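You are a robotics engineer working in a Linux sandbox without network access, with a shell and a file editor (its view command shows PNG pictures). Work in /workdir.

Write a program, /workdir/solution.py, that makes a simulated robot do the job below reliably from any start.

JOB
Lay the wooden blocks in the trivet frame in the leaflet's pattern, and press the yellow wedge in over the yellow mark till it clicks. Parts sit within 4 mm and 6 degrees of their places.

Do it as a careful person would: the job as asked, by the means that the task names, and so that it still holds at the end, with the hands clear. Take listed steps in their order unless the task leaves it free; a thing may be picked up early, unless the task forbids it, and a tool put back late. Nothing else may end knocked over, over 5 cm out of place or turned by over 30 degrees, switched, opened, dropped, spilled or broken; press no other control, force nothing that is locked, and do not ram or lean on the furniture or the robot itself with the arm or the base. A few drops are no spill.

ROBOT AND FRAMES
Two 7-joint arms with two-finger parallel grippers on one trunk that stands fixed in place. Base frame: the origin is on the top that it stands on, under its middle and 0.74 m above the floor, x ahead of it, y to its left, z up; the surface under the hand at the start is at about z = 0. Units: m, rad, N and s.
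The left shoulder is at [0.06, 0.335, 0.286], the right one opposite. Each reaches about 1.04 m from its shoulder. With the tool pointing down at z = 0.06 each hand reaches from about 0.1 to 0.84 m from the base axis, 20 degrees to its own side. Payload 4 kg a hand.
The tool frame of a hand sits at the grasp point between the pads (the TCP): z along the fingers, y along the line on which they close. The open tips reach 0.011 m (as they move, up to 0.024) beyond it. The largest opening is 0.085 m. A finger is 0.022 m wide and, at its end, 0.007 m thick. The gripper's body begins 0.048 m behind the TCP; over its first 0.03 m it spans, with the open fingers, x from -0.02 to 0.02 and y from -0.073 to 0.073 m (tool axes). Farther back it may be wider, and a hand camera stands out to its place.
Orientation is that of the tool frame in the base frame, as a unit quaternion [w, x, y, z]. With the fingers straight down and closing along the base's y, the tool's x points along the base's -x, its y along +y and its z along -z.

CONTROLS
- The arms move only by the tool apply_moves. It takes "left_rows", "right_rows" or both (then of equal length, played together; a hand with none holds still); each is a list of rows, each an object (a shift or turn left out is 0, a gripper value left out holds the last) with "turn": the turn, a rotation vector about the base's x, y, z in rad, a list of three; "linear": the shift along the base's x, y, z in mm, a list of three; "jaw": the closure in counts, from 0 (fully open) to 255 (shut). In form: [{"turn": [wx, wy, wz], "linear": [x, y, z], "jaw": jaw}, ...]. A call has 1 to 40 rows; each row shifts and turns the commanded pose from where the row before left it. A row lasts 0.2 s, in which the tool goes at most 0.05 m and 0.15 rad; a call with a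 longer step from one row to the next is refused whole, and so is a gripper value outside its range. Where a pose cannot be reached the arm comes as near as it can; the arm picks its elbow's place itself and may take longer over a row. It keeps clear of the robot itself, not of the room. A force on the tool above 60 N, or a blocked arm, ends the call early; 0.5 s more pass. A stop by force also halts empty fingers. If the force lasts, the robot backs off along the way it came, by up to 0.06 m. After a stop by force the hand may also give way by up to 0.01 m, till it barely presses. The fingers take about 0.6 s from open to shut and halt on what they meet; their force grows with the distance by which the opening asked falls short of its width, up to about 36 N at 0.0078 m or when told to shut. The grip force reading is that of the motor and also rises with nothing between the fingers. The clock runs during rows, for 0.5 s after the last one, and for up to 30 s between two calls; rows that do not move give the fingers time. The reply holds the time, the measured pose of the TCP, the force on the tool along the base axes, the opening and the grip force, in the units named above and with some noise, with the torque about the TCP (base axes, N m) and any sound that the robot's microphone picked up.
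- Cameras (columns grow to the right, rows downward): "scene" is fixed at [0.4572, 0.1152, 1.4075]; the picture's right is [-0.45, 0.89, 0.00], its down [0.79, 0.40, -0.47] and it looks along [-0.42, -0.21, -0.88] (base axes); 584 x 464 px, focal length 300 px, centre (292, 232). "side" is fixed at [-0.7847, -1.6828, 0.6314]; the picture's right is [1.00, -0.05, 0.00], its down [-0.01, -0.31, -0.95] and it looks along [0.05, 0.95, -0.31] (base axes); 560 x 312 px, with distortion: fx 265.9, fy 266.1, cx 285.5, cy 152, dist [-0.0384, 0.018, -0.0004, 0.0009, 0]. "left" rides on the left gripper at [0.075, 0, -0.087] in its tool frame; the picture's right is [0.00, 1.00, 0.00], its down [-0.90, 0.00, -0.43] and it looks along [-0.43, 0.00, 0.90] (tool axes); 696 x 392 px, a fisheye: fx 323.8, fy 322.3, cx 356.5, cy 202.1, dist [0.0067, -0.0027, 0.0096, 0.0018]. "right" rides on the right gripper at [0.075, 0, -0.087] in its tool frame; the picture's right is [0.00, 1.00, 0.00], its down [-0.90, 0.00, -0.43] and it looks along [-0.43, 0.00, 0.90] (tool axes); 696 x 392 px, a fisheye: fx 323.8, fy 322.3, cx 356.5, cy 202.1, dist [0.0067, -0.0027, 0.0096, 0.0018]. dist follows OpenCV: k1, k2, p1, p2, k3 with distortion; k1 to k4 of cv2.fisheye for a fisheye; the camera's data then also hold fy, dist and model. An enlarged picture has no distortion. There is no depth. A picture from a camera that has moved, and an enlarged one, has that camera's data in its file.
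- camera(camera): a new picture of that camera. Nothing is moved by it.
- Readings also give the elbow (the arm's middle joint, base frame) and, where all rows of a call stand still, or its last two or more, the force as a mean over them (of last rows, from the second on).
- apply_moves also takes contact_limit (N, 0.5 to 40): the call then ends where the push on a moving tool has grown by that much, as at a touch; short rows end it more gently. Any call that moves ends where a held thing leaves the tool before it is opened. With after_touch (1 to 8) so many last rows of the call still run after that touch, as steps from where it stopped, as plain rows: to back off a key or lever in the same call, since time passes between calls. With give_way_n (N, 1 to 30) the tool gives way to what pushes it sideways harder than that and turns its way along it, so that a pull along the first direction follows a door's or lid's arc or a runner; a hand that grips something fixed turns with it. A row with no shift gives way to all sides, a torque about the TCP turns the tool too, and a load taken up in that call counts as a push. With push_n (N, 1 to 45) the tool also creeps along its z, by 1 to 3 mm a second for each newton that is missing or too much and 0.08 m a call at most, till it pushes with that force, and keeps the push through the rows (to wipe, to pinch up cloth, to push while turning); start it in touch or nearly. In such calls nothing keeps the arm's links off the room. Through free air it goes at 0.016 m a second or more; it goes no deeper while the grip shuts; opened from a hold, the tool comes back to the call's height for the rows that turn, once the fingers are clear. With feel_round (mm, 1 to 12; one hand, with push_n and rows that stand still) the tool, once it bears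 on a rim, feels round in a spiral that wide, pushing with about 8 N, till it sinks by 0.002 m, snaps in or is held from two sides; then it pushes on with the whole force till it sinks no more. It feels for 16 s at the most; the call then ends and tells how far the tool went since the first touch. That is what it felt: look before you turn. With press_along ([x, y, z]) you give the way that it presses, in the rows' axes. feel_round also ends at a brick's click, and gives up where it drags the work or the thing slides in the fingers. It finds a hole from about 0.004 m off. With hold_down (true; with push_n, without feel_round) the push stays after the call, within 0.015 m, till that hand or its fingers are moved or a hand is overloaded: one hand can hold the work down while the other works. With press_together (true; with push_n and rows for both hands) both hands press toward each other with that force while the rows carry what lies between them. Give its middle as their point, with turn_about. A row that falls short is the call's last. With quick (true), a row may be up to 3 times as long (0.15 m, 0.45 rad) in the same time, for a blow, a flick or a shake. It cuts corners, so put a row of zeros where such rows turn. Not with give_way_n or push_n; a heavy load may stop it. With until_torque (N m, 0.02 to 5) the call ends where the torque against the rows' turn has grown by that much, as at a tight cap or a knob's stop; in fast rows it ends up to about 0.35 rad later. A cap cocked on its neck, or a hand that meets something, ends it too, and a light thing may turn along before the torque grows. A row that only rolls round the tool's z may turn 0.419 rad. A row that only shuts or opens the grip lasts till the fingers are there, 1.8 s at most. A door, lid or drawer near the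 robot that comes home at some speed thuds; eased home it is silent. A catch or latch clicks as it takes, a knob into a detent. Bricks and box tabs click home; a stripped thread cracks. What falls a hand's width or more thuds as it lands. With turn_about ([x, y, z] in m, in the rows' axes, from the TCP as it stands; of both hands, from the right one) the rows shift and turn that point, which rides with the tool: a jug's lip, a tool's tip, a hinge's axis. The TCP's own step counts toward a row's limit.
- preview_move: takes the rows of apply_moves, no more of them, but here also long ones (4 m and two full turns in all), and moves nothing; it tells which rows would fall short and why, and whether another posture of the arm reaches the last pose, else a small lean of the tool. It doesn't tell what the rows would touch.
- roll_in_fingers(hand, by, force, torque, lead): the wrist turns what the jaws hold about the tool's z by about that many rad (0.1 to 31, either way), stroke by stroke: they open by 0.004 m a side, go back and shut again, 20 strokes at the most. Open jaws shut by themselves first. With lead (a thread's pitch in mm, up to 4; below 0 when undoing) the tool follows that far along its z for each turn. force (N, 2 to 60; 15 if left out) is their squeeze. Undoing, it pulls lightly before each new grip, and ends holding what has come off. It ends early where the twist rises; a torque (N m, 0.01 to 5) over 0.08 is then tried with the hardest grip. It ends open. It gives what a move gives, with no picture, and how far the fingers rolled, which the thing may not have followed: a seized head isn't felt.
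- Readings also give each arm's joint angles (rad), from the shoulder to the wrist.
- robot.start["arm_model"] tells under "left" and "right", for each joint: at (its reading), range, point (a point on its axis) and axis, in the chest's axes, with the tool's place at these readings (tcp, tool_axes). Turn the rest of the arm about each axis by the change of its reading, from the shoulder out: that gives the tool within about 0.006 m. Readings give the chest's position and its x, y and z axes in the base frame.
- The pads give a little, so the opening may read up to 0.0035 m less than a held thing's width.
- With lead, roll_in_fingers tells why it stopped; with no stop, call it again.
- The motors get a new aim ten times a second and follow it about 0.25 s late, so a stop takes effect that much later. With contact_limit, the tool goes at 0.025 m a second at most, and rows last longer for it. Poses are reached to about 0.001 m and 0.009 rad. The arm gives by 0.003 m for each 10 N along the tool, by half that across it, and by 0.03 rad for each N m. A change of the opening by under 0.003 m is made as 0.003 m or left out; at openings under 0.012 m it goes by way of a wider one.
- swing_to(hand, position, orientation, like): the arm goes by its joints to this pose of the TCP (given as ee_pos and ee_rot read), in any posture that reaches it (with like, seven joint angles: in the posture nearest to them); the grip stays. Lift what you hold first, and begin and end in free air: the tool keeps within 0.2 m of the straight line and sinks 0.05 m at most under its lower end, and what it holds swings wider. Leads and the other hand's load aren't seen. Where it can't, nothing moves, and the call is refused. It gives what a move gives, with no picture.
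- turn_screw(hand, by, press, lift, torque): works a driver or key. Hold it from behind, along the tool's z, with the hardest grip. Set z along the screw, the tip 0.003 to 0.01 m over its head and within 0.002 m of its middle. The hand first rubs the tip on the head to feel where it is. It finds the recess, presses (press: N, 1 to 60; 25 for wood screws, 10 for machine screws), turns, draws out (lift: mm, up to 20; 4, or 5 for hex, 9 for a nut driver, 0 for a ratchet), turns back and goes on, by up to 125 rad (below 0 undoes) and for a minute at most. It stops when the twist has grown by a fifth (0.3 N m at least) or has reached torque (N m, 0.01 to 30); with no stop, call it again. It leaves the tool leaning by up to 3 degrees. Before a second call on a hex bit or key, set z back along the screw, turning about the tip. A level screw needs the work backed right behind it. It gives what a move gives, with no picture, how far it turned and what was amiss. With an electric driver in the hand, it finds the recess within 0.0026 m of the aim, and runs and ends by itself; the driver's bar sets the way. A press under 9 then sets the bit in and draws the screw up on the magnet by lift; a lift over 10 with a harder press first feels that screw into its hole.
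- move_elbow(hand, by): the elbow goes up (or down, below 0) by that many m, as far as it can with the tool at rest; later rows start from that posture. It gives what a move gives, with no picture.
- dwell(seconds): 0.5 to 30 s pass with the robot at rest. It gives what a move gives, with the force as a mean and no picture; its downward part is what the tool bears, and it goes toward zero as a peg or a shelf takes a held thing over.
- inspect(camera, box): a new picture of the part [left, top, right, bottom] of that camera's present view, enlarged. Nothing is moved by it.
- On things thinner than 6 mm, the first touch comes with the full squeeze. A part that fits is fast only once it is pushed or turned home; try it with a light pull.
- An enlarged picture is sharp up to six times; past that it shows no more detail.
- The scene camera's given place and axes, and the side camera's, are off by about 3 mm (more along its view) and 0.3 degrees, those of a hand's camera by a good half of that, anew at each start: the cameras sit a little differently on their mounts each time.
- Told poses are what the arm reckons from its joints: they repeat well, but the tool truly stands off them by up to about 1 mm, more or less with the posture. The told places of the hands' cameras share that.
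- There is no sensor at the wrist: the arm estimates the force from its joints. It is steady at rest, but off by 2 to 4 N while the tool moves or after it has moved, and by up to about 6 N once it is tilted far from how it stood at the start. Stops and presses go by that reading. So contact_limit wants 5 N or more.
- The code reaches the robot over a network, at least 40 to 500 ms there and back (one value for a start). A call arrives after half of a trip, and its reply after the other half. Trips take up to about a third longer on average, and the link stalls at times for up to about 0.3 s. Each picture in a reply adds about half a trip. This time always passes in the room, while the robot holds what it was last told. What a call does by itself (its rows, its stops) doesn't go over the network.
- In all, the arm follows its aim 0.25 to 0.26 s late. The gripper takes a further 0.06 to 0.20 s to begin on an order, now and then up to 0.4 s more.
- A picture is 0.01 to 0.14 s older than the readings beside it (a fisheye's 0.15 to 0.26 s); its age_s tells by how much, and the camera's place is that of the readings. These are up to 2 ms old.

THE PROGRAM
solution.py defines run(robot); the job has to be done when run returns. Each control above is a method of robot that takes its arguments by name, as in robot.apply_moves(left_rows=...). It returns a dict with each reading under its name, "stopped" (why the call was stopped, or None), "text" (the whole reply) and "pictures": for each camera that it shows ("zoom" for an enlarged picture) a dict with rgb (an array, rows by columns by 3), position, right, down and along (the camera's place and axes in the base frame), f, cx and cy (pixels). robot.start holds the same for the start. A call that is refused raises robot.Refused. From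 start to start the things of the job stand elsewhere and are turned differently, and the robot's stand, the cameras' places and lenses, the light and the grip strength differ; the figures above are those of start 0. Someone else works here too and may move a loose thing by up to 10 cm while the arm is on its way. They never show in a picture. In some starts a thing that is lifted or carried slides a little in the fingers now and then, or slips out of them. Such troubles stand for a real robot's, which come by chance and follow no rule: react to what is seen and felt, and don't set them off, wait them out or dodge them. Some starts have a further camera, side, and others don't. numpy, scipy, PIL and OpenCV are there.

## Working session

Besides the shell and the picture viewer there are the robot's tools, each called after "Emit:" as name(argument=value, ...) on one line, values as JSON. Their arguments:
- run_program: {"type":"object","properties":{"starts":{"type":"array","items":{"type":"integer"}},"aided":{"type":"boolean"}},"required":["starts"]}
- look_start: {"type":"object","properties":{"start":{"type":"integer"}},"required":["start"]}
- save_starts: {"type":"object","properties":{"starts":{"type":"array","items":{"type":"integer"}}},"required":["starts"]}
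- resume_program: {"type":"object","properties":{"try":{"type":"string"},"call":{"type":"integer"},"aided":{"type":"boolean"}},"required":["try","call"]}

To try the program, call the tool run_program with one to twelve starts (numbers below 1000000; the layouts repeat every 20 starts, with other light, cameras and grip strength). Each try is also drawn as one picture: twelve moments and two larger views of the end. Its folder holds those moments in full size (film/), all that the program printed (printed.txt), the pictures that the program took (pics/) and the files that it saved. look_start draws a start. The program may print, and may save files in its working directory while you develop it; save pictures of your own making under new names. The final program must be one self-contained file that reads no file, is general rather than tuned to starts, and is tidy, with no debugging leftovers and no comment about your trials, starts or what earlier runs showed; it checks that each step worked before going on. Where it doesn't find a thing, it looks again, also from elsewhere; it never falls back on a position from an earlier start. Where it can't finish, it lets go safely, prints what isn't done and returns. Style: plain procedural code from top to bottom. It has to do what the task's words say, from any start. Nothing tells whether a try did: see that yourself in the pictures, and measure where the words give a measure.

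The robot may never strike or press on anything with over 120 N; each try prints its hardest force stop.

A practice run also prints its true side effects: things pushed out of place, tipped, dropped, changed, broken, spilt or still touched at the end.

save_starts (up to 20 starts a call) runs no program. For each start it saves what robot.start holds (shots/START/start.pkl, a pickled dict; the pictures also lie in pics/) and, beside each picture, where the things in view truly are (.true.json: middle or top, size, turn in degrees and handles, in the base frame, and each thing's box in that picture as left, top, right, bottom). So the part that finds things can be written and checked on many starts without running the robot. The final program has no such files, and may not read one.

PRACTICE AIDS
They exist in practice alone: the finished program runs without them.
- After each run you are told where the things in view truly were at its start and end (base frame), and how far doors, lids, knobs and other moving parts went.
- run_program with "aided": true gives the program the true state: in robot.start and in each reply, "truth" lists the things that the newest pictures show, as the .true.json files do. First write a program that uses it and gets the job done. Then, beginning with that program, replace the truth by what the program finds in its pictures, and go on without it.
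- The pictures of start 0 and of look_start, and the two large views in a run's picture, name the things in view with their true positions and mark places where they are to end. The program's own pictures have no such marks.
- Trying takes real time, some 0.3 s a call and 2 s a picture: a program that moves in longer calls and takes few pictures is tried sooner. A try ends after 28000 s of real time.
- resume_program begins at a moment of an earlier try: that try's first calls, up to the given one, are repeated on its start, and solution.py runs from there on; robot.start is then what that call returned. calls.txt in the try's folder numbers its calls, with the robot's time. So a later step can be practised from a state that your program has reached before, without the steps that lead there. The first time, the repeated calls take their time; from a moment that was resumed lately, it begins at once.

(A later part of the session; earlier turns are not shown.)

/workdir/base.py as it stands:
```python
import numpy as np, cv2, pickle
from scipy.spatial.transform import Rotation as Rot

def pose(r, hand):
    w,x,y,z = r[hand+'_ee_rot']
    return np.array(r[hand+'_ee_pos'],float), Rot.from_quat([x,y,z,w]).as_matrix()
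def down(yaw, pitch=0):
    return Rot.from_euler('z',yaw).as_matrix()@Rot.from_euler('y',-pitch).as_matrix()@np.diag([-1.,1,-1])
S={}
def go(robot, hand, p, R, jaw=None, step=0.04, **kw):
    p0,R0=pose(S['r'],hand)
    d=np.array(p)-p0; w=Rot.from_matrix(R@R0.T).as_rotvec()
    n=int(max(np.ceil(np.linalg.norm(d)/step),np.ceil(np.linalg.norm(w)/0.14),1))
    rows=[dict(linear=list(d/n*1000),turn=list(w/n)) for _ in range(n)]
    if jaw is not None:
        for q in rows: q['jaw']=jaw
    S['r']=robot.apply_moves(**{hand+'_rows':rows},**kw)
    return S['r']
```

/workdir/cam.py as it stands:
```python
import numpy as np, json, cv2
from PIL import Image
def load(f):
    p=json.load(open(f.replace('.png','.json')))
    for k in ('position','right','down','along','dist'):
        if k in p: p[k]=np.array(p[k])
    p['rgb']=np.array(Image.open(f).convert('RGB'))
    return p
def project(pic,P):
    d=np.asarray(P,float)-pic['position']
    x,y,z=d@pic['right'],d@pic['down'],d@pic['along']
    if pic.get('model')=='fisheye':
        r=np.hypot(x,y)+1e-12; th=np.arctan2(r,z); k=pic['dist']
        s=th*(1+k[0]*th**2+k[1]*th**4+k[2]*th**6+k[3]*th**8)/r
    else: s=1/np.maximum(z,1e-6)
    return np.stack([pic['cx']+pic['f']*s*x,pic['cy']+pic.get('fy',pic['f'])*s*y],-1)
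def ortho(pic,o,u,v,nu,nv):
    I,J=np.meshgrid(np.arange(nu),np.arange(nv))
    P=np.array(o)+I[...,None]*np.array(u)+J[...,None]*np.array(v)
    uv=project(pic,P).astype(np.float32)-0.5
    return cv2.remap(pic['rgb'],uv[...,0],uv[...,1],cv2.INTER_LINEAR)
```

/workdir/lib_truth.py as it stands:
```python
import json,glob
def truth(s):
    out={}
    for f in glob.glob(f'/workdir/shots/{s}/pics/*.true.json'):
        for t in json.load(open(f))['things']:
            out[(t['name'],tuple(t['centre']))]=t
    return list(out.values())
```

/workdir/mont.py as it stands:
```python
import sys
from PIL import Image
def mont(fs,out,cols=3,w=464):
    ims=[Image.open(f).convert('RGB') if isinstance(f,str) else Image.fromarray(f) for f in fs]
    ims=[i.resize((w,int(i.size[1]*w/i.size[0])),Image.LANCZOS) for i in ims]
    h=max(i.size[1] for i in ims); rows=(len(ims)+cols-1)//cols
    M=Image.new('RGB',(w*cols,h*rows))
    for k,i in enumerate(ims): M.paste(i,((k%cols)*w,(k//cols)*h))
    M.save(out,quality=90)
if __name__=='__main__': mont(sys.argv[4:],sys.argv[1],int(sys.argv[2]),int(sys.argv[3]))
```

View /workdir/pics/a.jpg

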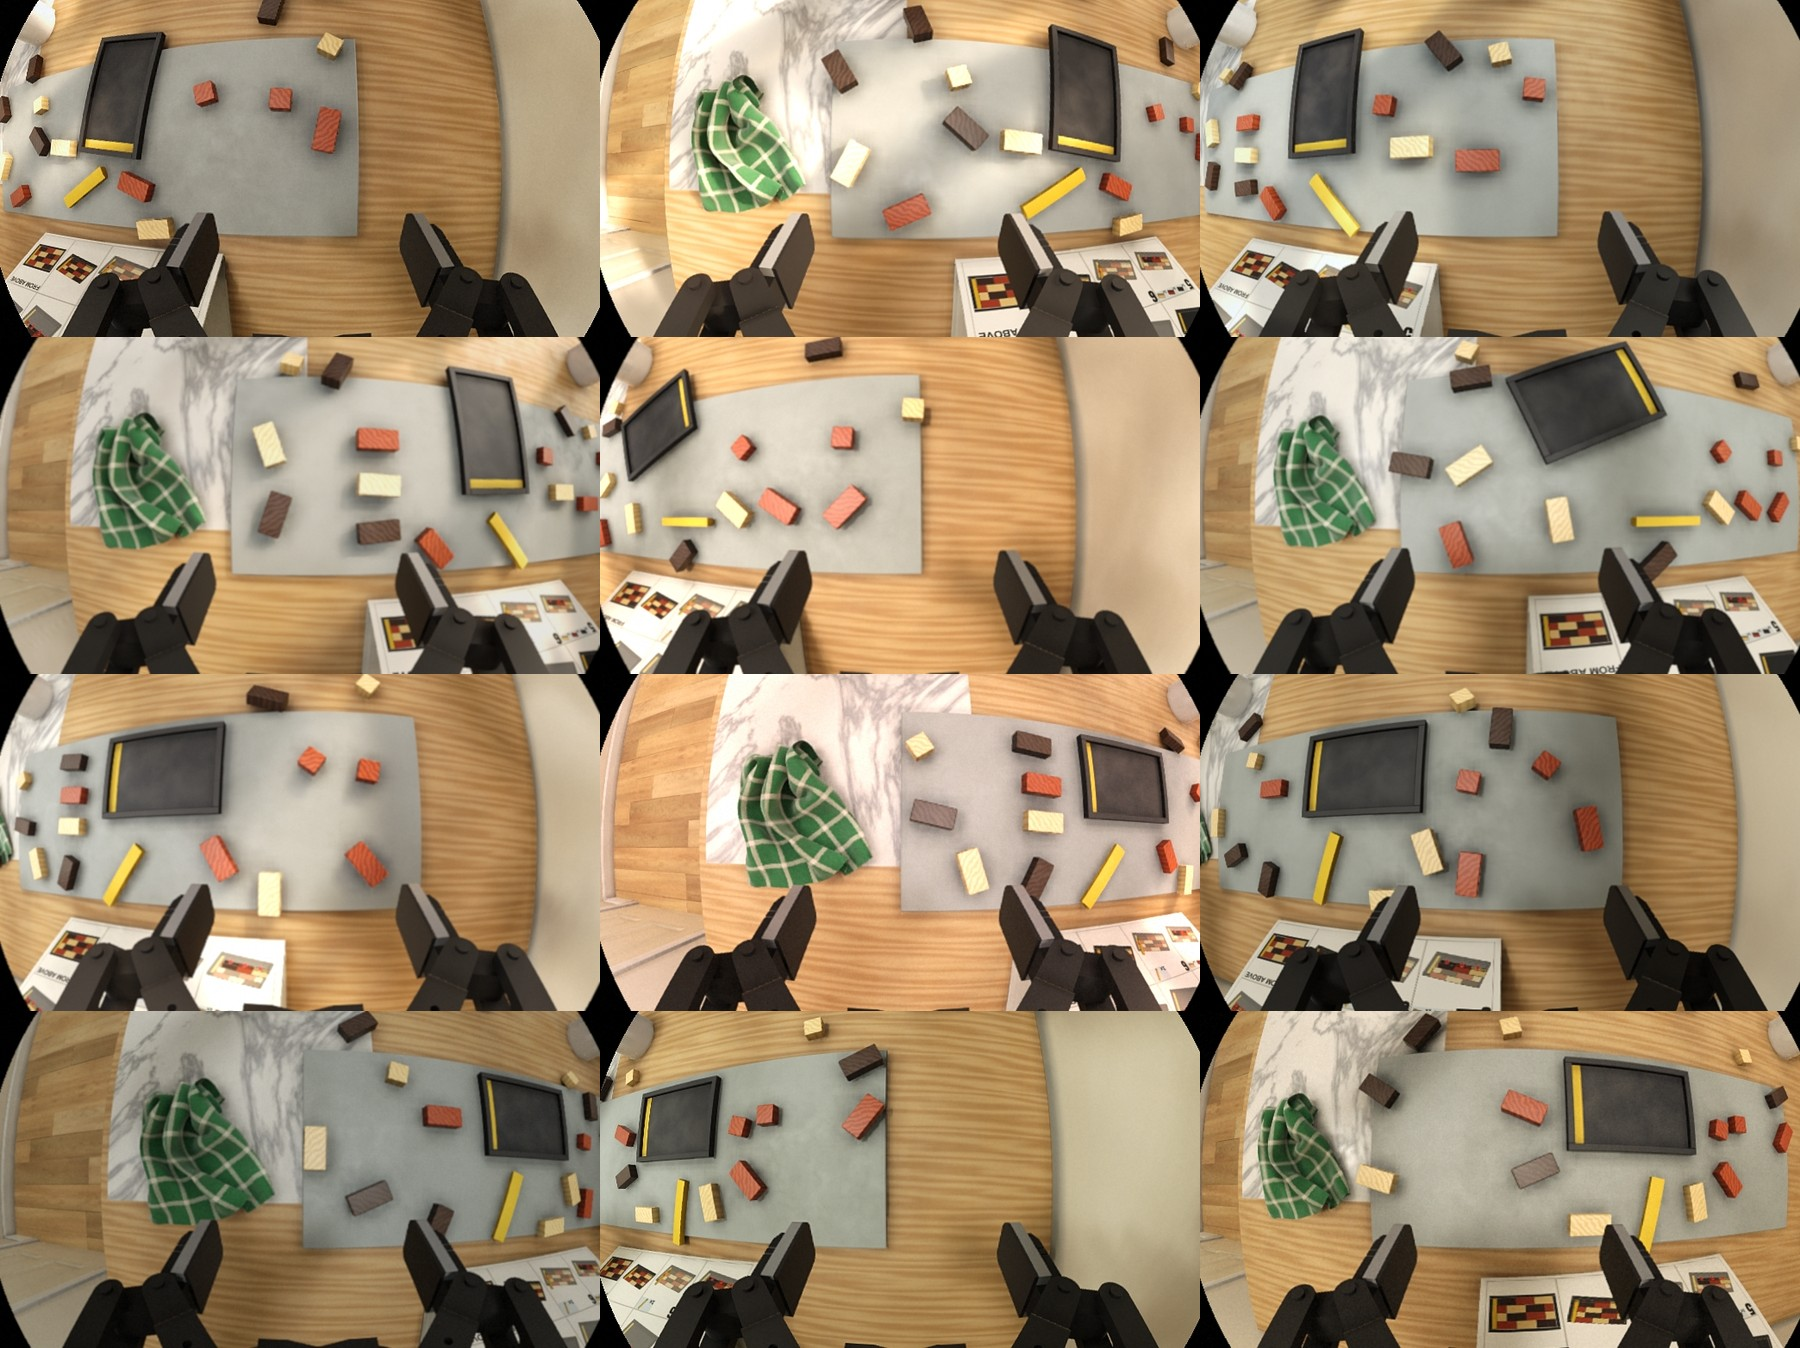

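View /workdir/pics/b.jpg

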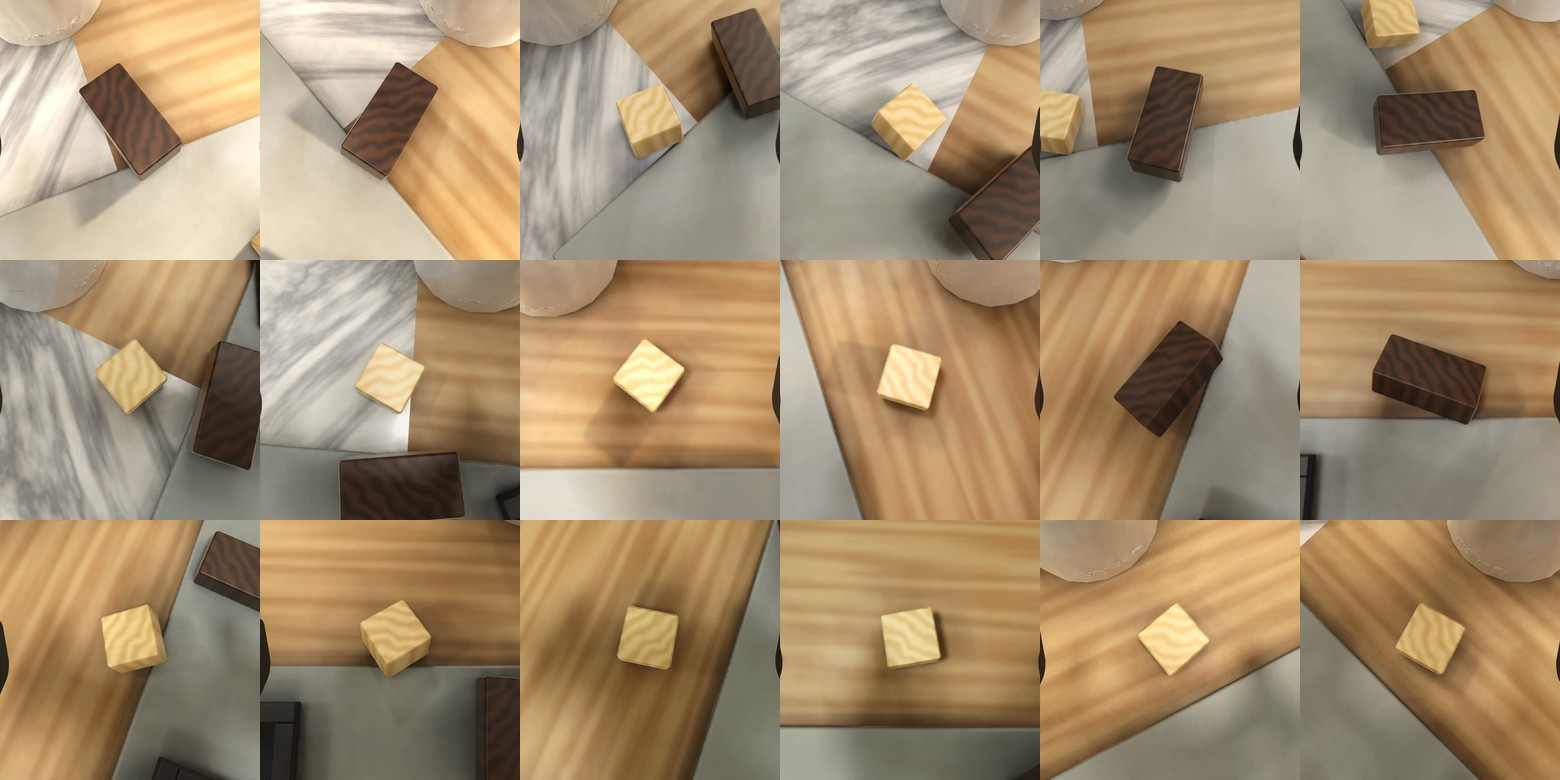

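```bash
cd /workdir; cat > m2.py <<'E'
from cam import *
import pickle
from mont import mont
CAM=np.array([0.075,0,-0.087])
def toolpic(v):
    p,R=v['pose']
    return dict(v,position=R.T@(v['position']-p),right=R.T@v['right'],down=R.T@v['down'],along=R.T@v['along'])
ims=[]
for s in range(6):
    d=pickle.load(open(f'runs/006_start{s}/data.pkl','rb'))
    for v in d['views']:
        if v['tag']=='fingers':
            t=toolpic(v); print(s,v['width'],np.round(t['position'],4),np.round(t['along'],4),np.round(t['right'],4),v['f'])
            ims.append(ortho(t,[0.011,-0.06,0.02],[0,2e-4,0],[0,0,-2e-4],600,260))
mont(ims[:8],'pics/a.jpg',2,600)
from base import pose
acc=0
for s in range(20):
    st=pickle.load(open(f'shots/{s}/start.pkl','rb'))
    for h in('left','right'):
        t=toolpic(dict(st['pictures'][h],pose=pose(st,h)))
        acc=acc+ortho(t,[0.011,-0.06,0.02],[0,2e-4,0],[0,0,-2e-4],600,260)/40
E
python3 m2.py
```

```text
0 0.0851 [ 0.076   0.0008 -0.0877] [-4.293e-01  8.000e-04  9.032e-01] [-0.0015  1.     -0.0017] 516.9
0 0.0851 [ 0.0747 -0.0004 -0.0874] [-4.312e-01 -8.000e-04  9.022e-01] [-1.3e-03  1.0e+00  3.0e-04] 516.9
1 0.0853 [ 0.0768 -0.0004 -0.0877] [-4.293e-01 -3.000e-04  9.032e-01] [-1.e-04  1.e+00  2.e-04] 516.9
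1 0.0853 [ 0.075   0.0007 -0.0871] [-4.290e-01 -2.000e-04  9.033e-01] [2.e-04 1.e+00 4.e-04] 516.9
2 0.0851 [ 0.0751  0.0008 -0.0879] [-0.4317  0.0021  0.902 ] [ 5.0e-04  1.0e+00 -2.1e-03] 516.9
2 0.0851 [ 0.075  -0.0003 -0.0872] [-0.431   0.0016  0.9024] [ 2.0e-04  1.0e+00 -1.7e-03] 516.9
3 0.0851 [ 0.0748  0.0001 -0.0883] [-0.4315 -0.0015  0.9022] [0.002  1.     0.0026] 516.9
3 0.0851 [ 0.075   0.0008 -0.0871] [-0.431  -0.0017  0.9024] [0.0015 1.     0.0026] 516.9
4 0.0851 [ 0.0763  0.0013 -0.0877] [-4.306e-01 -7.000e-04  9.026e-01] [-0.e+00  1.e+00  7.e-04] 516.9
4 0.0851 [ 0.0746  0.0005 -0.0871] [-0.4289 -0.0031  0.9034] [-0.0018  1.      0.0026] 516.9
5 0.0853 [ 0.0749  0.0009 -0.0884] [-4.294e-01 -7.000e-04  9.032e-01] [-2.9e-03  1.0e+00 -6.0e-04] 516.9
5 0.0853 [ 0.0751 -0.0002 -0.087 ] [-0.4294 -0.0019  0.9031] [-0.0022  1.      0.001 ] 516.9
```

View /workdir/pics/a.jpg

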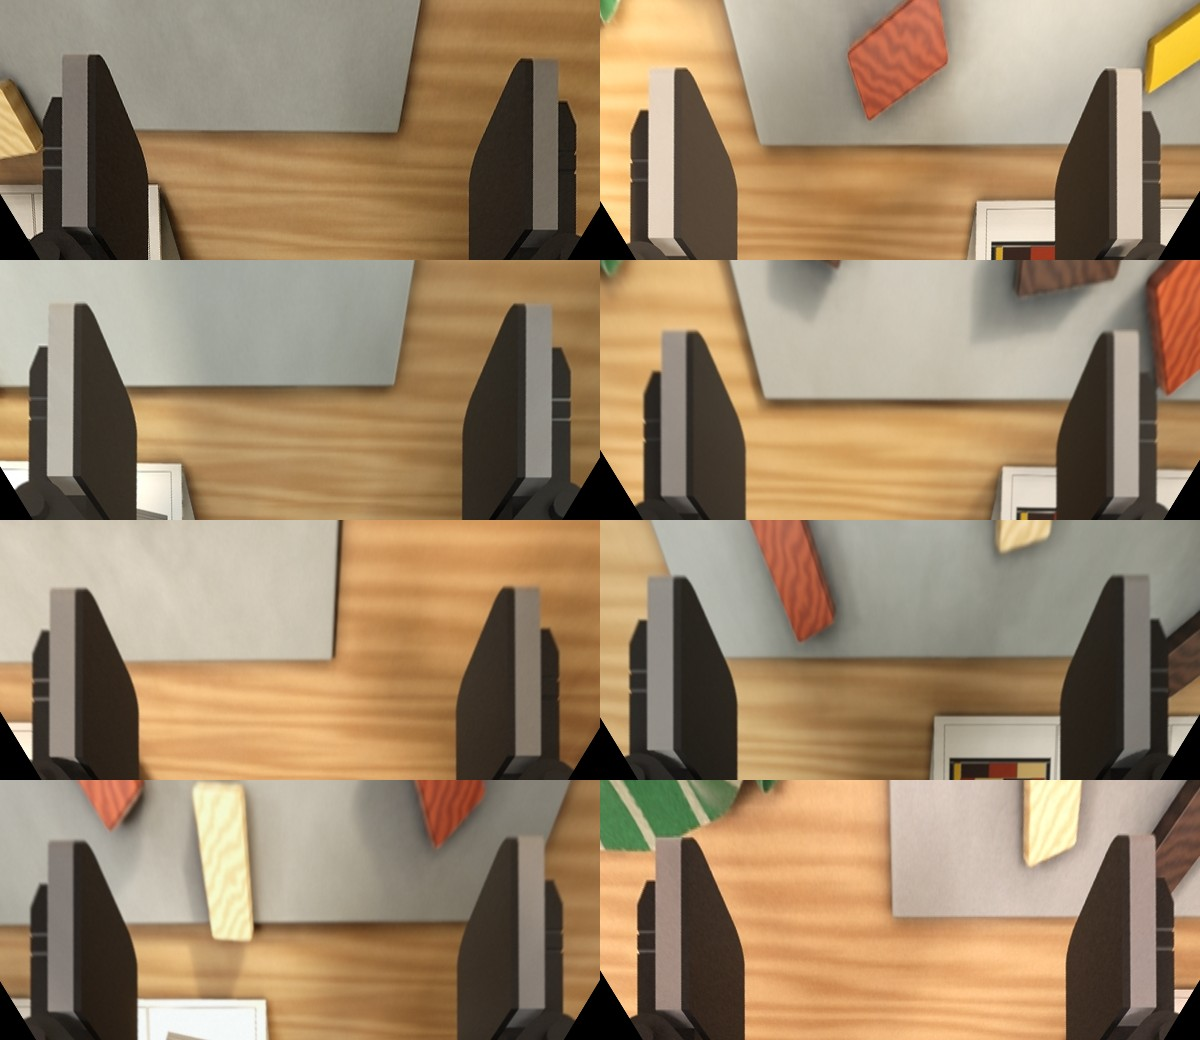

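```bash
cd /workdir; mkdir -p src; cat > src/10_see.py <<'E'
# ---------------------------------------------------------------- geometry

def unit(v):
    return np.asarray(v, float) / np.linalg.norm(v)


def rot(vector):
    return cv2.Rodrigues(np.asarray(vector, float))[0]


def turn_between(a, b):
    return Rotation.from_matrix(b[:3, :3] @ a[:3, :3].T).as_rotvec()


def pose(place=(0, 0, 0), axes=np.eye(3)):
    T = np.eye(4)
    T[:3, :3], T[:3, 3] = axes, place
    return T


def yawed(angle):
    return rot([0, 0, angle])


def heading(v):
    return np.arctan2(v[1], v[0])


def wrap(angle, period=2 * np.pi):
    return (angle + period / 2) % period - period / 2


def inv(T):
    return pose(-T[:3, :3].T @ T[:3, 3], T[:3, :3].T)


def at(T, points):
    return np.asarray(points, float) @ T[:3, :3].T + T[:3, 3]


def shifted(T, shift):
    return pose(T[:3, 3] + shift, T[:3, :3])


def outline(edges, spacing, chamfer=0.0):
    """Points along edges, each given by its two ends and the normals of its two faces."""
    rows = []
    for number, (a, b, n1, n2) in enumerate(edges):
        a, b = np.array(a, float), np.array(b, float)
        count = max(int(np.linalg.norm(b - a) / spacing), 2)
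        for s in np.linspace(0, 1, count + 2)[1:-1]:
            rows.append([*(a + s * (b - a)), *unit(b - a), *n1, *n2, number])
    rows = np.array(rows)
    return dict(points=rows[:, :3], along=rows[:, 3:6], n1=rows[:, 6:9], n2=rows[:, 9:12],
                edge=rows[:, 12].astype(int), chamfer=chamfer)


def prism(length, section):
    """The edges of a bar along x with this convex, anticlockwise (y, z) section."""
    h, n = length / 2, len(section)
    sides = np.roll(section, -1, 0) - section
    normals = [unit([0, dz, -dy]) for dy, dz in sides]
    edges = [([-h, *section[i]], [h, *section[i]], normals[i - 1], normals[i]) for i in range(n)]
    return edges + [([s * h, *section[i]], [s * h, *section[(i + 1) % n]], normals[i], [s, 0, 0])
                    for i in range(n) for s in (-1, 1)]


def box_edges(half):
    return prism(2 * half[0], np.array([[-1, -1], [1, -1], [1, 1], [-1, 1]]) * half[1:])


# ---------------------------------------------------------------- pictures

def make_view(picture, width, offset):
    """A hand camera's picture, with the tool's pose and the camera's corrected place."""
    axes = np.array([picture["right"], picture["down"], picture["along"]]).T
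    tool = pose(picture["position"], axes) @ inv(CAMERA)
    return dict(picture, axes=axes, tool=tool, eye=at(tool, CAMERA[:3, 3] + offset),
                image=cv2.GaussianBlur(picture["rgb"].astype(np.float32), (0, 0), 0.7),
                hand=[(tool @ T, half) for T, half in finger_boxes(width)])


def project(view, points):
    x, y, z = np.moveaxis((points - view["eye"]) @ view["axes"], -1, 0)
    if view.get("model") == "fisheye":
        r = np.hypot(x, y) + 1e-12
        angle = np.minimum(np.arctan2(r, z), 1.4)
        scale = angle * np.polyval([*view["dist"][::-1], 1], angle ** 2) / r
    else:
        scale = 1 / np.maximum(z, 1e-3)
    return np.stack([view["cx"] + view["f"] * scale * x,
                     view["cy"] + view.get("fy", view["f"]) * scale * y], -1) - 0.5


def sample(view, pixels):
    grid = pixels.reshape(len(pixels), -1, 2).astype(np.float32)
    colours = cv2.remap(view["image"], grid, None, cv2.INTER_LINEAR, borderMode=cv2.BORDER_REPLICATE)
    return colours.reshape(*pixels.shape[:-1], 3)


def in_sight(view, points, boxes=()):
    """Which points lie in the picture and behind neither the fingers nor one of the boxes."""
    rows, columns = view["image"].shape[:2]
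    pixels = project(view, points)
    seen = (pixels > 4).all(-1) & (pixels < [columns - 5, rows - 5]).all(-1)
    if view.get("model") == "fisheye":
        seen &= np.hypot(*np.moveaxis(pixels - [view["cx"], view["cy"]], -1, 0)) < 0.47 * columns
    for T, half in [*view["hand"], *boxes]:
        eye = (view["eye"] - T[:3, 3]) @ T[:3, :3]
        ray = (points - view["eye"]) @ T[:3, :3] + 1e-12
        a, b = (-half - eye) / ray, (half - eye) / ray
        enter, leave = np.minimum(a, b).max(-1), np.maximum(a, b).min(-1)
        seen &= ~((enter < leave) & (enter < 1) & (leave > 0))
    return seen


def visible_edges(view, shape, T, boxes):
    """The shape's edge points that this view shows, their directions, numbers and which are rim."""
    to_eye = at(inv(T), view["eye"]) - shape["points"]
    n1, n2 = shape["n1"], shape["n2"]
    f1, f2 = (n1 * to_eye).sum(1), (n2 * to_eye).sum(1)
    rim = (f1 > 0) != (f2 > 0)
    share = np.where(rim, (f1 > 0) == (f1 + f2 > 0), 0.5)[:, None]
    points = at(T, shape["points"] - shape["chamfer"] * (share * n1 + (1 - share) * n2))
    keep = ((f1 > 0) | (f2 > 0)) & in_sight(view, points, boxes)
    return points[keep], shape["along"][keep] @ T[:3, :3].T, shape["edge"][keep], rim[keep]


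def find_edges(view, points, along, reach):
    """Across each edge point, the offset (m) to the best step in colour, and that step's strength."""
    pixels = project(view, points)
    slope = np.stack([project(view, points + e) - pixels for e in 1e-4 * np.eye(3)], -1) / 1e-4
    tangent = np.einsum("nij,nj->ni", slope, along)
    tangent /= np.linalg.norm(tangent, axis=1, keepdims=True) + 1e-9
    normal = tangent[:, ::-1] * [-1, 1]
    pull = np.einsum("ni,nij->nj", normal, slope)
    scale = np.linalg.norm(pull, axis=1)
    reach = np.maximum(reach * scale, 1.5)
    steps = np.arange(-int(reach.max()) - 3, int(reach.max()) + 4)
    spots = (pixels[:, None, None] + steps[:, None, None] * normal[:, None, None]
             + np.array([-1.5, 0, 1.5])[:, None] * tangent[:, None, None])
    colours = sample(view, spots).mean(2)
    strength = (np.linalg.norm(colours[:, 2:] - colours[:, :-2], axis=2)
                / np.sqrt(colours[:, 1:-1].mean(2) + 25))
    before, here, after = strength[:, :-2], strength[:, 1:-1], strength[:, 2:]
    steps = steps[2:-2]
    rating = here * ((here >= before) & (here >= after)) * np.exp(-(steps / reach[:, None]) ** 2)
    best = np.arange(len(points)), rating.argmax(1)
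    bend = np.maximum(2 * here[best] - before[best] - after[best], 1e-6)
    offset = steps[best[1]] + np.clip((after[best] - before[best]) / (2 * bend), -0.5, 0.5)
    return offset / scale, here[best] * (rating[best] > 0), pull / scale[:, None], scale


def fit(views, shape, T, reaches, sigma, boxes=(), prior=None):
    """Moves the shape's pose onto the edges in the views.

    sigma tells how far the pose may lie off the prior: three shifts along and three turns
    about the prior's axes. Returns the pose and the share of the outline that the views bear out.
    """
    prior = T if prior is None else prior
    A, stiffness = prior[:3, :3], np.diag(1 / np.square(sigma))
    for reach in reaches:
        rows = []
        for number, view in enumerate(views):
            points, along, edge, rim = visible_edges(view, shape, T, boxes)
            if len(points):
                offset, strength, pull, scale = find_edges(view, points, along, reach)
                rows.append(np.column_stack([pull @ A, np.cross(points - T[:3, 3], pull) @ A, offset,
                                             strength, scale, rim, edge + 100 * number]))
        if sum(len(r) for r in rows) < 12:
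            return T, 0.0
        rows = np.vstack(rows)
        J, (offset, strength, scale, rim, edge) = rows[:, :6], rows[:, 6:].T
        noise = np.hypot(0.0004, 0.7 / scale)
        trust = strength ** 2 / (strength ** 2 + FAINT ** 2) * np.where(rim, 1, 0.4)
        off = np.r_[(T[:3, 3] - prior[:3, 3]) @ A, turn_between(prior, T) @ A]
        step = np.zeros(6)
        for _ in range(4):
            weight = trust / noise ** 2 / (1 + ((offset - J @ step) / np.maximum(noise, reach / 3)) ** 2) ** 2
            step = np.linalg.solve(J.T @ (J * weight[:, None]) + stiffness, J.T @ (weight * offset) - stiffness @ off)
        T = pose(T[:3, 3] + A @ step[:3], rot(A @ step[3:]) @ T[:3, :3])
    borne = trust * np.exp(-((offset - J @ step) / (1.5 * noise)) ** 2)
    return T, borne.sum() / np.where(rim, 1, 0.4).sum()
E
cat > src/00_head.py <<'E'
"""Lays the wooden blocks in the trivet frame as the leaflet shows and locks them with the wedge."""
import itertools

import cv2
import numpy as np
from scipy import ndimage
from scipy.spatial import ConvexHull
from scipy.spatial.transform import Rotation

FAINT = 1.0
CAMERA = np.array([[0, -0.9026, -0.4305, 0.075], [1, 0, 0, 0], [0, -0.4305, 0.9026, -0.087], [0, 0, 0, 1]])
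E
cat > t_fing.py <<'E'
exec(open('src/00_head.py').read()); exec(open('src/10_see.py').read())
import pickle
from scipy.optimize import least_squares
np.set_printoptions(precision=2,suppress=True,linewidth=150)
def finger_boxes(w): return []
X=[1,0,0]
def fing(w,g):
    e=[]
    for s in(-1,1):
        e+=[([.011,s*(w/2+g[0]),-.020],[.011,s*(w/2+g[0]),.004],X,X),([.011,s*(w/2+g[1]),-.020],[.011,s*(w/2+g[1]),-.003],X,X),
            ([.011,s*(w/2+.0025),g[2]],[.011,s*(w/2+.0065),g[2]],X,X),([.011,s*(w/2+.0025),g[3]],[.011,s*(w/2+.0065),g[3]],X,X),
            ([-.011,s*(w/2+g[4]),-.018],[-.011,s*(w/2+g[4]),.002],X,X)]
    return outline(e,0.001)
g=np.array([.002,.007,-.0245,.0085,0])
V=[]
for s in range(6):
    d=pickle.load(open(f'runs/006_start{s}/data.pkl','rb'))
    V+=[(v,v['width']) for v in d['views'] if v['tag']=='fingers']
for s in range(20):
    st=pickle.load(open(f'shots/{s}/start.pkl','rb'))
    V+=[(st['pictures'][h],st[h+'_width']) for h in('left','right')]
for it in range(3):
    off=[];res=[]
    for p,w in V:
        v=make_view(p,w,0); sh=fing(0.0852,g); best=(0,0)
        for dy in (-.002,0,.002):
          for dz in(-.002,0,.002):
            T,q=fit([v],sh,v['tool']@pose([0,dy,dz]),[.002,.0015,.001,.0005],[.003]*3+[1e-6]*3,prior=v['tool'])
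            if q>best[1]: best=T,q
        T,q=best
        off.append(np.r_[(inv(v['tool'])@T)[:3,3]*1000,q])
        P,al,ed,_=visible_edges(v,sh,T,())
        o,st_,pull,sc=find_edges(v,P,al,.0005)
        pl=pull@T[:3,:3]; sg=np.sign(at(inv(T),P)[:,1])
        dg=o/np.where(np.isin(ed%5,(2,3)),pl[:,2],pl[:,1]*sg)
        res.append([np.median(dg[ed%5==k]) for k in range(5)])
    off=np.array(off);res=np.array(res)
    print(g*1000,'zoom res',np.median(res[:12],0)*1000,'raw res',np.median(res[12:],0)*1000,'mean',off[12:].mean(0),off[12:].std(0), off[:,3].min())
    g=g+np.median(res[:12],0)
print(np.c_[off[:12],off[12:24]])
E
python3 t_fing.py
```

```text
[  2.    7.  -24.5   8.5   0. ] zoom res [-0.16  0.06 -0.1   0.87  0.35] raw res [-0.25  0.12 -0.1   0.91  0.43] mean [-0.   -0.01 -1.37  0.81] [1.04 1.12 1.16 0.08] 0.5298628571355544
[  1.84   7.06 -24.6    9.37   0.35] zoom res [ 0.    0.   -0.12  0.21 -0.  ] raw res [-0.09  0.04 -0.11  0.14  0.1 ] mean [-0.03  0.04 -1.41  0.92] [0.97 1.19 1.57 0.12] 0.5091319672626853
[  1.84   7.06 -24.72   9.58   0.35] zoom res [ 0.    0.01 -0.02  0.01  0.  ] raw res [-0.08  0.04 -0.01 -0.06  0.1 ] mean [-0.04  0.04 -1.2   0.92] [0.97 1.19 1.55 0.12] 0.5078304221020923
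[[-1.06  1.16 -0.34  0.98 -0.92  1.07 -0.41  0.98]
 [ 0.08 -0.47 -2.18  0.96  0.18 -0.57 -2.36  0.96]
 [-0.81  0.28  0.84  0.97 -0.68  0.18  0.82  0.97]
 [ 1.05  1.77  1.46  0.61 -0.32 -2.34 -2.59  0.57]
 [-0.66 -2.09 -1.03  0.97 -0.49 -2.18 -1.26  0.95]
 [ 0.98 -0.19 -1.79  0.96  1.13 -0.28 -1.86  0.95]
 [ 0.44 -1.   -0.07  0.97  0.62 -1.04 -0.25  0.93]
 [ 0.65  0.28 -1.4   0.98  0.81  0.22 -1.53  0.98]
 [ 0.66  2.46 -1.68  0.98  0.76  2.46 -1.67  0.98]
 [ 0.47  2.93  0.8   0.96  0.64  2.87  0.64  0.95]
 [ 0.3  -0.52 -0.95  0.99  0.44 -0.62 -1.04  0.98]
 [-0.33  0.45 -1.75  0.97 -0.2   0.38 -1.73  0.98]]
```

```bash
cd /workdir; sed -i 's/g=np.array(\[.002,.007,-.0245,.0085,0\])/g=np.array([.00184,.00706,-.026,.0084,.00035])/; s/for dy in (-.002,0,.002):/for dy in (-.003,-.001,.001,.003):/; s/for dz in(-.002,0,.002):/for dz in(-.003,-.001,.001,.003):/; s/\[.002,.0015,.001,.0005\]/[.0015,.001,.001,.0005]/; s/range(3)/range(2)/' t_fing.py; echo "print(np.sort(off[:,3])[:12]); print(off[off[:,3]<0.85])" >> t_fing.py; python3 t_fing.py
```

```text
[  1.84   7.06 -26.     8.4    0.35] zoom res [-0.    0.01  0.04 -0.04  0.  ] raw res [-0.09  0.04  0.03 -0.1   0.1 ] mean [-0.19  0.08 -0.37  0.95] [1.12 1.09 1.32 0.06] 0.5741961894927573
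[  1.84   7.07 -25.96   8.36   0.35] zoom res [0.   0.   0.01 0.01 0.  ] raw res [-0.09  0.03  0.01 -0.06  0.1 ] mean [-0.2   0.08 -0.38  0.95] [1.12 1.09 1.32 0.06] 0.5750487538851897
[[-1.06  1.16  0.88  0.98 -0.92  1.06  0.8   0.98]
 [ 0.08 -0.47 -0.95  0.96  0.18 -0.57 -1.14  0.96]
 [-0.81  0.29  2.05  0.98 -0.68  0.18  2.03  0.97]
 [-2.56 -0.81  0.99  0.98 -2.38 -0.91  0.75  0.93]
 [-0.67 -2.09  0.15  0.97 -0.49 -2.18 -0.05  0.95]
 [ 0.98 -0.2  -0.63  0.97  1.13 -0.29 -0.64  0.96]
 [ 0.43 -1.    1.15  0.98  0.62 -1.04  0.96  0.93]
 [ 0.65  0.28 -0.18  0.98  0.8   0.22 -0.3   0.98]
 [ 0.65  2.46 -0.47  0.98  0.76  2.46 -0.45  0.98]
 [ 0.46  2.94  2.03  0.97  0.64  2.87  1.86  0.95]
 [ 0.29 -0.52  0.27  0.99  0.44 -0.62  0.18  0.98]
 [-0.33  0.45 -0.57  0.98 -0.19  0.39 -0.51  0.98]]
[0.58 0.88 0.91 0.92 0.93 0.93 0.93 0.93 0.94 0.94 0.95 0.95]
[[-0.96  2.13  1.41  0.58]]
```

```bash
cd /workdir; cat > t2.py <<'E'
exec(open('t_fing.py').read().split('V=[]')[0])
from cam import load
g=np.array([.00184,.00706,-.0262,.0082,.00035])
def calib(p,w=0.0852,z=0):
    v=make_view(p,w,0); sh=fing(w,g)
    T,q=max((fit([v],sh,v['tool']@pose(np.array(d)+[0,0,z]),[.0015,.001,.001,.0005],[.03]*3+[1e-6]*3) for d in itertools.product((-.002,0,.002),repeat=3)),key=lambda r:r[1])
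    return (inv(v['tool'])@T)[:3,3],q
if __name__=='__main__':
  o0=None
  for f,w,z in (('042',.0852,0),('045',.0653,.006),('049',.0451,.010),('052',.0304,.012),('055',.0151,.013),('059',0.0,.013)):
    o,q=calib(load(f'runs/005_start7/pics/{f}_zoom.png'),w,z)
    if o0 is None: o0=o
    print(w,(o-o0)*1000,q)
  for s in range(6):
    d=pickle.load(open(f'runs/006_start{s}/data.pkl','rb'))
    off={v['hand']:-calib(v)[0] for v in d['views'] if v['tag']=='fingers'}
    C=[v for v in d['views'] if v['tag'][0]=='close']
    for a,b in zip(C[::2],C[1::2]):
        t=a['tag'][1]; vs=[make_view(v,.085,off[v['hand']]) for v in(a,b)]
        half=np.array(t['size'])/2; sh=outline(box_edges(half),.002,.001)
        rng=np.random.default_rng(0); res=[]
        for k in range(40):
            T0=pose(t['centre'],rot(rng.normal(size=3)*[.3,.3,.1]*(k>0))@yawed(np.radians(t['yaw'])))
            res.append(fit(vs,sh,T0,[.005,.004,.003,.002,.0015,.001,.0007],[.02]*3+[1]*3))
        T,q=max(res,key=lambda r:r[1]); n=sum(r[1]>q-.02 for r in res)
        # size
        rows=[]
        for v in vs:
            P,al,ed,rim=visible_edges(v,sh,T,()); o,st,pull,sc=find_edges(v,P,al,.0007)
            L=at(inv(T),P); pl=pull@T[:3,:3]; m=rim&(st>1.5)
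            rows.append(np.c_[pl,np.cross(L,pl),pl*np.sign(L)*(abs(abs(L)-half)<.0012)/2,o][m])
        rows=np.vstack(rows); x=least_squares(lambda x:np.r_[(rows[:,:9]@x-rows[:,9])*1e4,x[6:]*1e3,x[2]*3e3],np.zeros(9),loss='cauchy').x
        print(s,t['name'],'err',(T[:3,3]-t['centre'])*1000,'tilt',t['tilt'],round(np.degrees(np.arccos(abs(T[2,2]))),1),'q %.2f'%q,n,'size',(2*half+x[6:])*1000,'st',np.percentile(st[rim],[10,50]))
E
python3 t2.py
```

```text
0.0852 [0. 0. 0.] 0.9693624308726778
0.0653 [-0.2   0.02  7.  ] 0.9924502000290977
0.0451 [-0.15  0.03 11.1 ] 0.9897623115659981
0.0304 [-0.86  0.05 13.83] 0.9802776667325663
0.0151 [-0.77  0.04 14.46] 0.9829045249748302
0.0 [-0.25  1.27 13.37] 0.7147666410497611
0 long walnut block err [-0.28 -0.47 -3.56] tilt 11 9.4 q 0.84 24 size [60.96 29.46 14.18] st [4.3  8.54]
1 square maple block err [-0.28 -0.12 -3.03] tilt 23 22.4 q 0.76 19 size [30.77 29.82 20.87] st [1.68 2.79]
1 long walnut block err [ 0.8  -0.16 -2.76] tilt 17 17.0 q 0.75 12 size [59.81 29.44 21.36] st [2.5  4.99]
2 square maple block err [ 0.14 -0.32 -0.18] tilt 0 2.7 q 0.75 2 size [29.75 29.25 22.18] st [1.33 2.77]
3 square maple block err [0.35 0.45 2.04] tilt 0 5.7 q 0.90 13 size [29.59 29.49 26.72] st [2.93 5.32]
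3 long walnut block err [ 1.15  0.09 -2.08] tilt 26 26.5 q 0.77 21 size [58.05 28.26 22.38] st [5.22 6.68]
4 square maple block err [-0.91  0.8   0.13] tilt 19 19.0 q 0.82 14 size [29.35 29.24 22.15] st [3.23 5.06]
5 square maple block err [-0.7   0.92 -0.38] tilt 0 1.7 q 0.87 18 size [29.33 29.64 22.03] st [3.01 4.89]
5 square maple block err [ 0.35 -1.85 -4.08] tilt 0 9.8 q 0.83 9 size [30.77 29.93 23.93] st [3.08 5.54]
```

```bash
cd /workdir; cat > t3.py <<'E'
exec(open('t2.py').read().split("if __name__")[0])
from lib_truth import truth
from PIL import Image
def finger_boxes(w):
    tip=0.0107+np.sqrt(.05715**2-(w/2-.005)**2)-.043
    return [(pose([0,s*(w/2+.007),tip-.02]),np.array([.012,.008,.021])) for s in(-1,1)]+[(pose([0,s*(w/4+.032),tip-.06]),np.array([.02,.032-w/12,.03])) for s in(-1,1)]
X,Y=np.meshgrid(np.arange(0.0,.6,.002),np.arange(-.65,.9,.002),indexing='ij')
G=np.stack([X,Y,0*X+.027],-1)
rows={}
for s in range(20):
    st=pickle.load(open(f'shots/{s}/start.pkl','rb')); P=[st['pictures'][h] for h in('left','right')]
    if s<6: P+=[v for v in pickle.load(open(f'runs/006_start{s}/data.pkl','rb'))['views'] if v['tag']=='survey']
    for p in P:
        v=make_view(p,.085,0); im=sample(v,project(v,G)); ok=in_sight(v,G)
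        m=ok&(X>.22)&(X<.45)&(abs(Y)<.3); L=np.log(im+5); 
        ch=L[m]-L[m].mean(1,keepdims=True); grey=np.median(L[m][np.linalg.norm(ch-np.median(ch,0),axis=1)<.06],0)
        def col(pt):
            pt=np.array(pt)+np.array([[i,j,0] for i in(-.004,0,.004) for j in(-.004,0,.004)])
            if in_sight(v,pt).all() and np.linalg.norm(pt[0,:2]-v['eye'][:2])<.3:
                c=np.log(sample(v,project(v,pt)).mean(0)+5)-grey; return [c[0]-c[1],c[1]-c[2],c[1]]
        for t in truth(s):
            n=t['name'].split(); c=np.array([*t['centre'][:2],t['foot_top_z'][1]])
            items=[(n[1],c)]
            if n[1]=='frame': a=np.radians(t['yaw']); items=[('frame',c),('mark',c+[.09*np.cos(a),.09*np.sin(a),-.008])]
            for k,c in items:
                q=col(c)
                if q: rows.setdefault(k,[]).append(q)
        for y in (-.2,0,.1,.2,.5):
            q=col([.12 if y<.5 else .3,y+.07*(y==.5),0])
            if q: rows.setdefault('table',[]).append(q)
        rows.setdefault('grey',[]).append([grey[0]-grey[1],grey[1]-grey[2],grey[1]])
for k,r in rows.items(): print(k,len(r),*[np.percentile(np.array(r)[:,i],[0,3,50,97,100]) for i in range(3)])
ims=[]
for s in (3,4,5):
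    v=make_view(pickle.load(open(f'runs/006_start{s}/data.pkl','rb'))['views'][6]|{},.085,0)
    G[...,2]=0; im=sample(v,project(v,G)).astype(np.uint8)[50:250,400:].copy()
    for y in(.5,.6,.7,.8): im[:,int((y+.65)/.002)-400]=255
    ims.append(im)
Image.fromarray(np.hstack(ims)).save('pics/a.jpg')
E
python3 t3.py
```

```text
mark 31 [0.07 0.08 0.15 0.19 0.21] [0.68 0.72 0.88 1.03 1.05] [-0.14 -0.03  0.13  0.28  0.32]
maple 149 [-0.07 -0.04  0.1   0.16  0.18] [-0.08  0.02  0.22  0.34  0.36] [0.06 0.16 0.3  0.45 0.55]
cherry 151 [0.35 0.41 0.65 0.82 0.87] [0.07 0.1  0.27 0.45 0.48] [-1.08 -0.9  -0.5  -0.21 -0.08]
wedge 48 [-0.01  0.01  0.15  0.18  0.21] [0.55 0.64 1.01 1.22 1.29] [0.1  0.16 0.25 0.35 0.42]
grey 76 [-0.02 -0.02  0.02  0.09  0.09] [0.   0.05 0.08 0.13 0.15] [4.84 4.86 5.08 5.27 5.32]
walnut 95 [0.09 0.1  0.23 0.31 0.34] [-0.    0.01  0.1   0.19  0.25] [-1.26 -1.12 -0.73 -0.32 -0.21]
table 15 [0.07 0.07 0.29 0.31 0.31] [0.08 0.08 0.41 0.47 0.48] [-0.42 -0.41 -0.27  0.15  0.16]
frame 27 [-0.01 -0.    0.02  0.05  0.06] [-0.08 -0.07 -0.04 -0.02 -0.01] [-1.12 -0.96 -0.78 -0.61 -0.55]
```

View /workdir/pics/a.jpg

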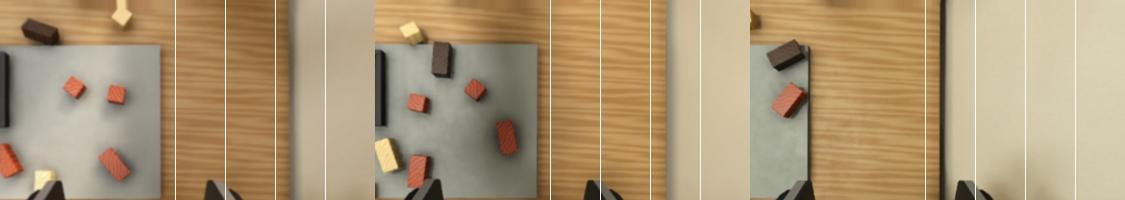

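```bash
cd /workdir; python3 -c "
from cam import *
import pickle
ims=[]
for s in (5,3):
    p=pickle.load(open(f'shots/{s}/start.pkl','rb'))['pictures']['scene']
    im=ortho(p,[0.4,1.0,-0.74],[0,-0.0025,0],[-0.0025,0,0],320,560)
    for y in (.5,.6,.7,.8): im[::4,int((1-y)/.0025)]=[0,0,255]
    ims.append(im)
    im=ortho(p,[0.9,1.0,0],[0,-0.0025,0],[-0.0025,0,0],320,560)
    for y in (.5,.6,.7,.8): im[::4,int((1-y)/.0025)]=[0,0,255]
    ims.append(im)
Image.fromarray(np.hstack(ims)).save('pics/a.jpg')
for s in range(20):
    st=pickle.load(open(f'shots/{s}/start.pkl','rb')); print(s,st['left_elbow'],end='; ')
"
```

```text
0 [0.2269, 0.334, 0.672]; 1 [0.164, 0.349, 0.693]; 2 [0.209, 0.2708, 0.6752]; 3 [0.2048, 0.443, 0.665]; 4 [0.2369, 0.279, 0.664]; 5 [0.258, 0.249, 0.648]; 6 [0.147, 0.2109, 0.6801]; 7 [0.2041, 0.3179, 0.681]; 8 [0.19, 0.3241, 0.686]; 9 [0.1439, 0.3341, 0.698]; 10 [0.199, 0.3451, 0.6831]; 11 [0.195, 0.3452, 0.6838]; 12 [0.2019, 0.4559, 0.661]; 13 [0.224, 0.328, 0.6732]; 14 [0.2922, 0.281, 0.633]; 15 [0.1719, 0.349, 0.691]; 16 [0.125, 0.334, 0.7009]; 17 [0.197, 0.419, 0.6739]; 18 [0.209, 0.194, 0.6549]; 19 [0.244, 0.2701, 0.6601]; 
```

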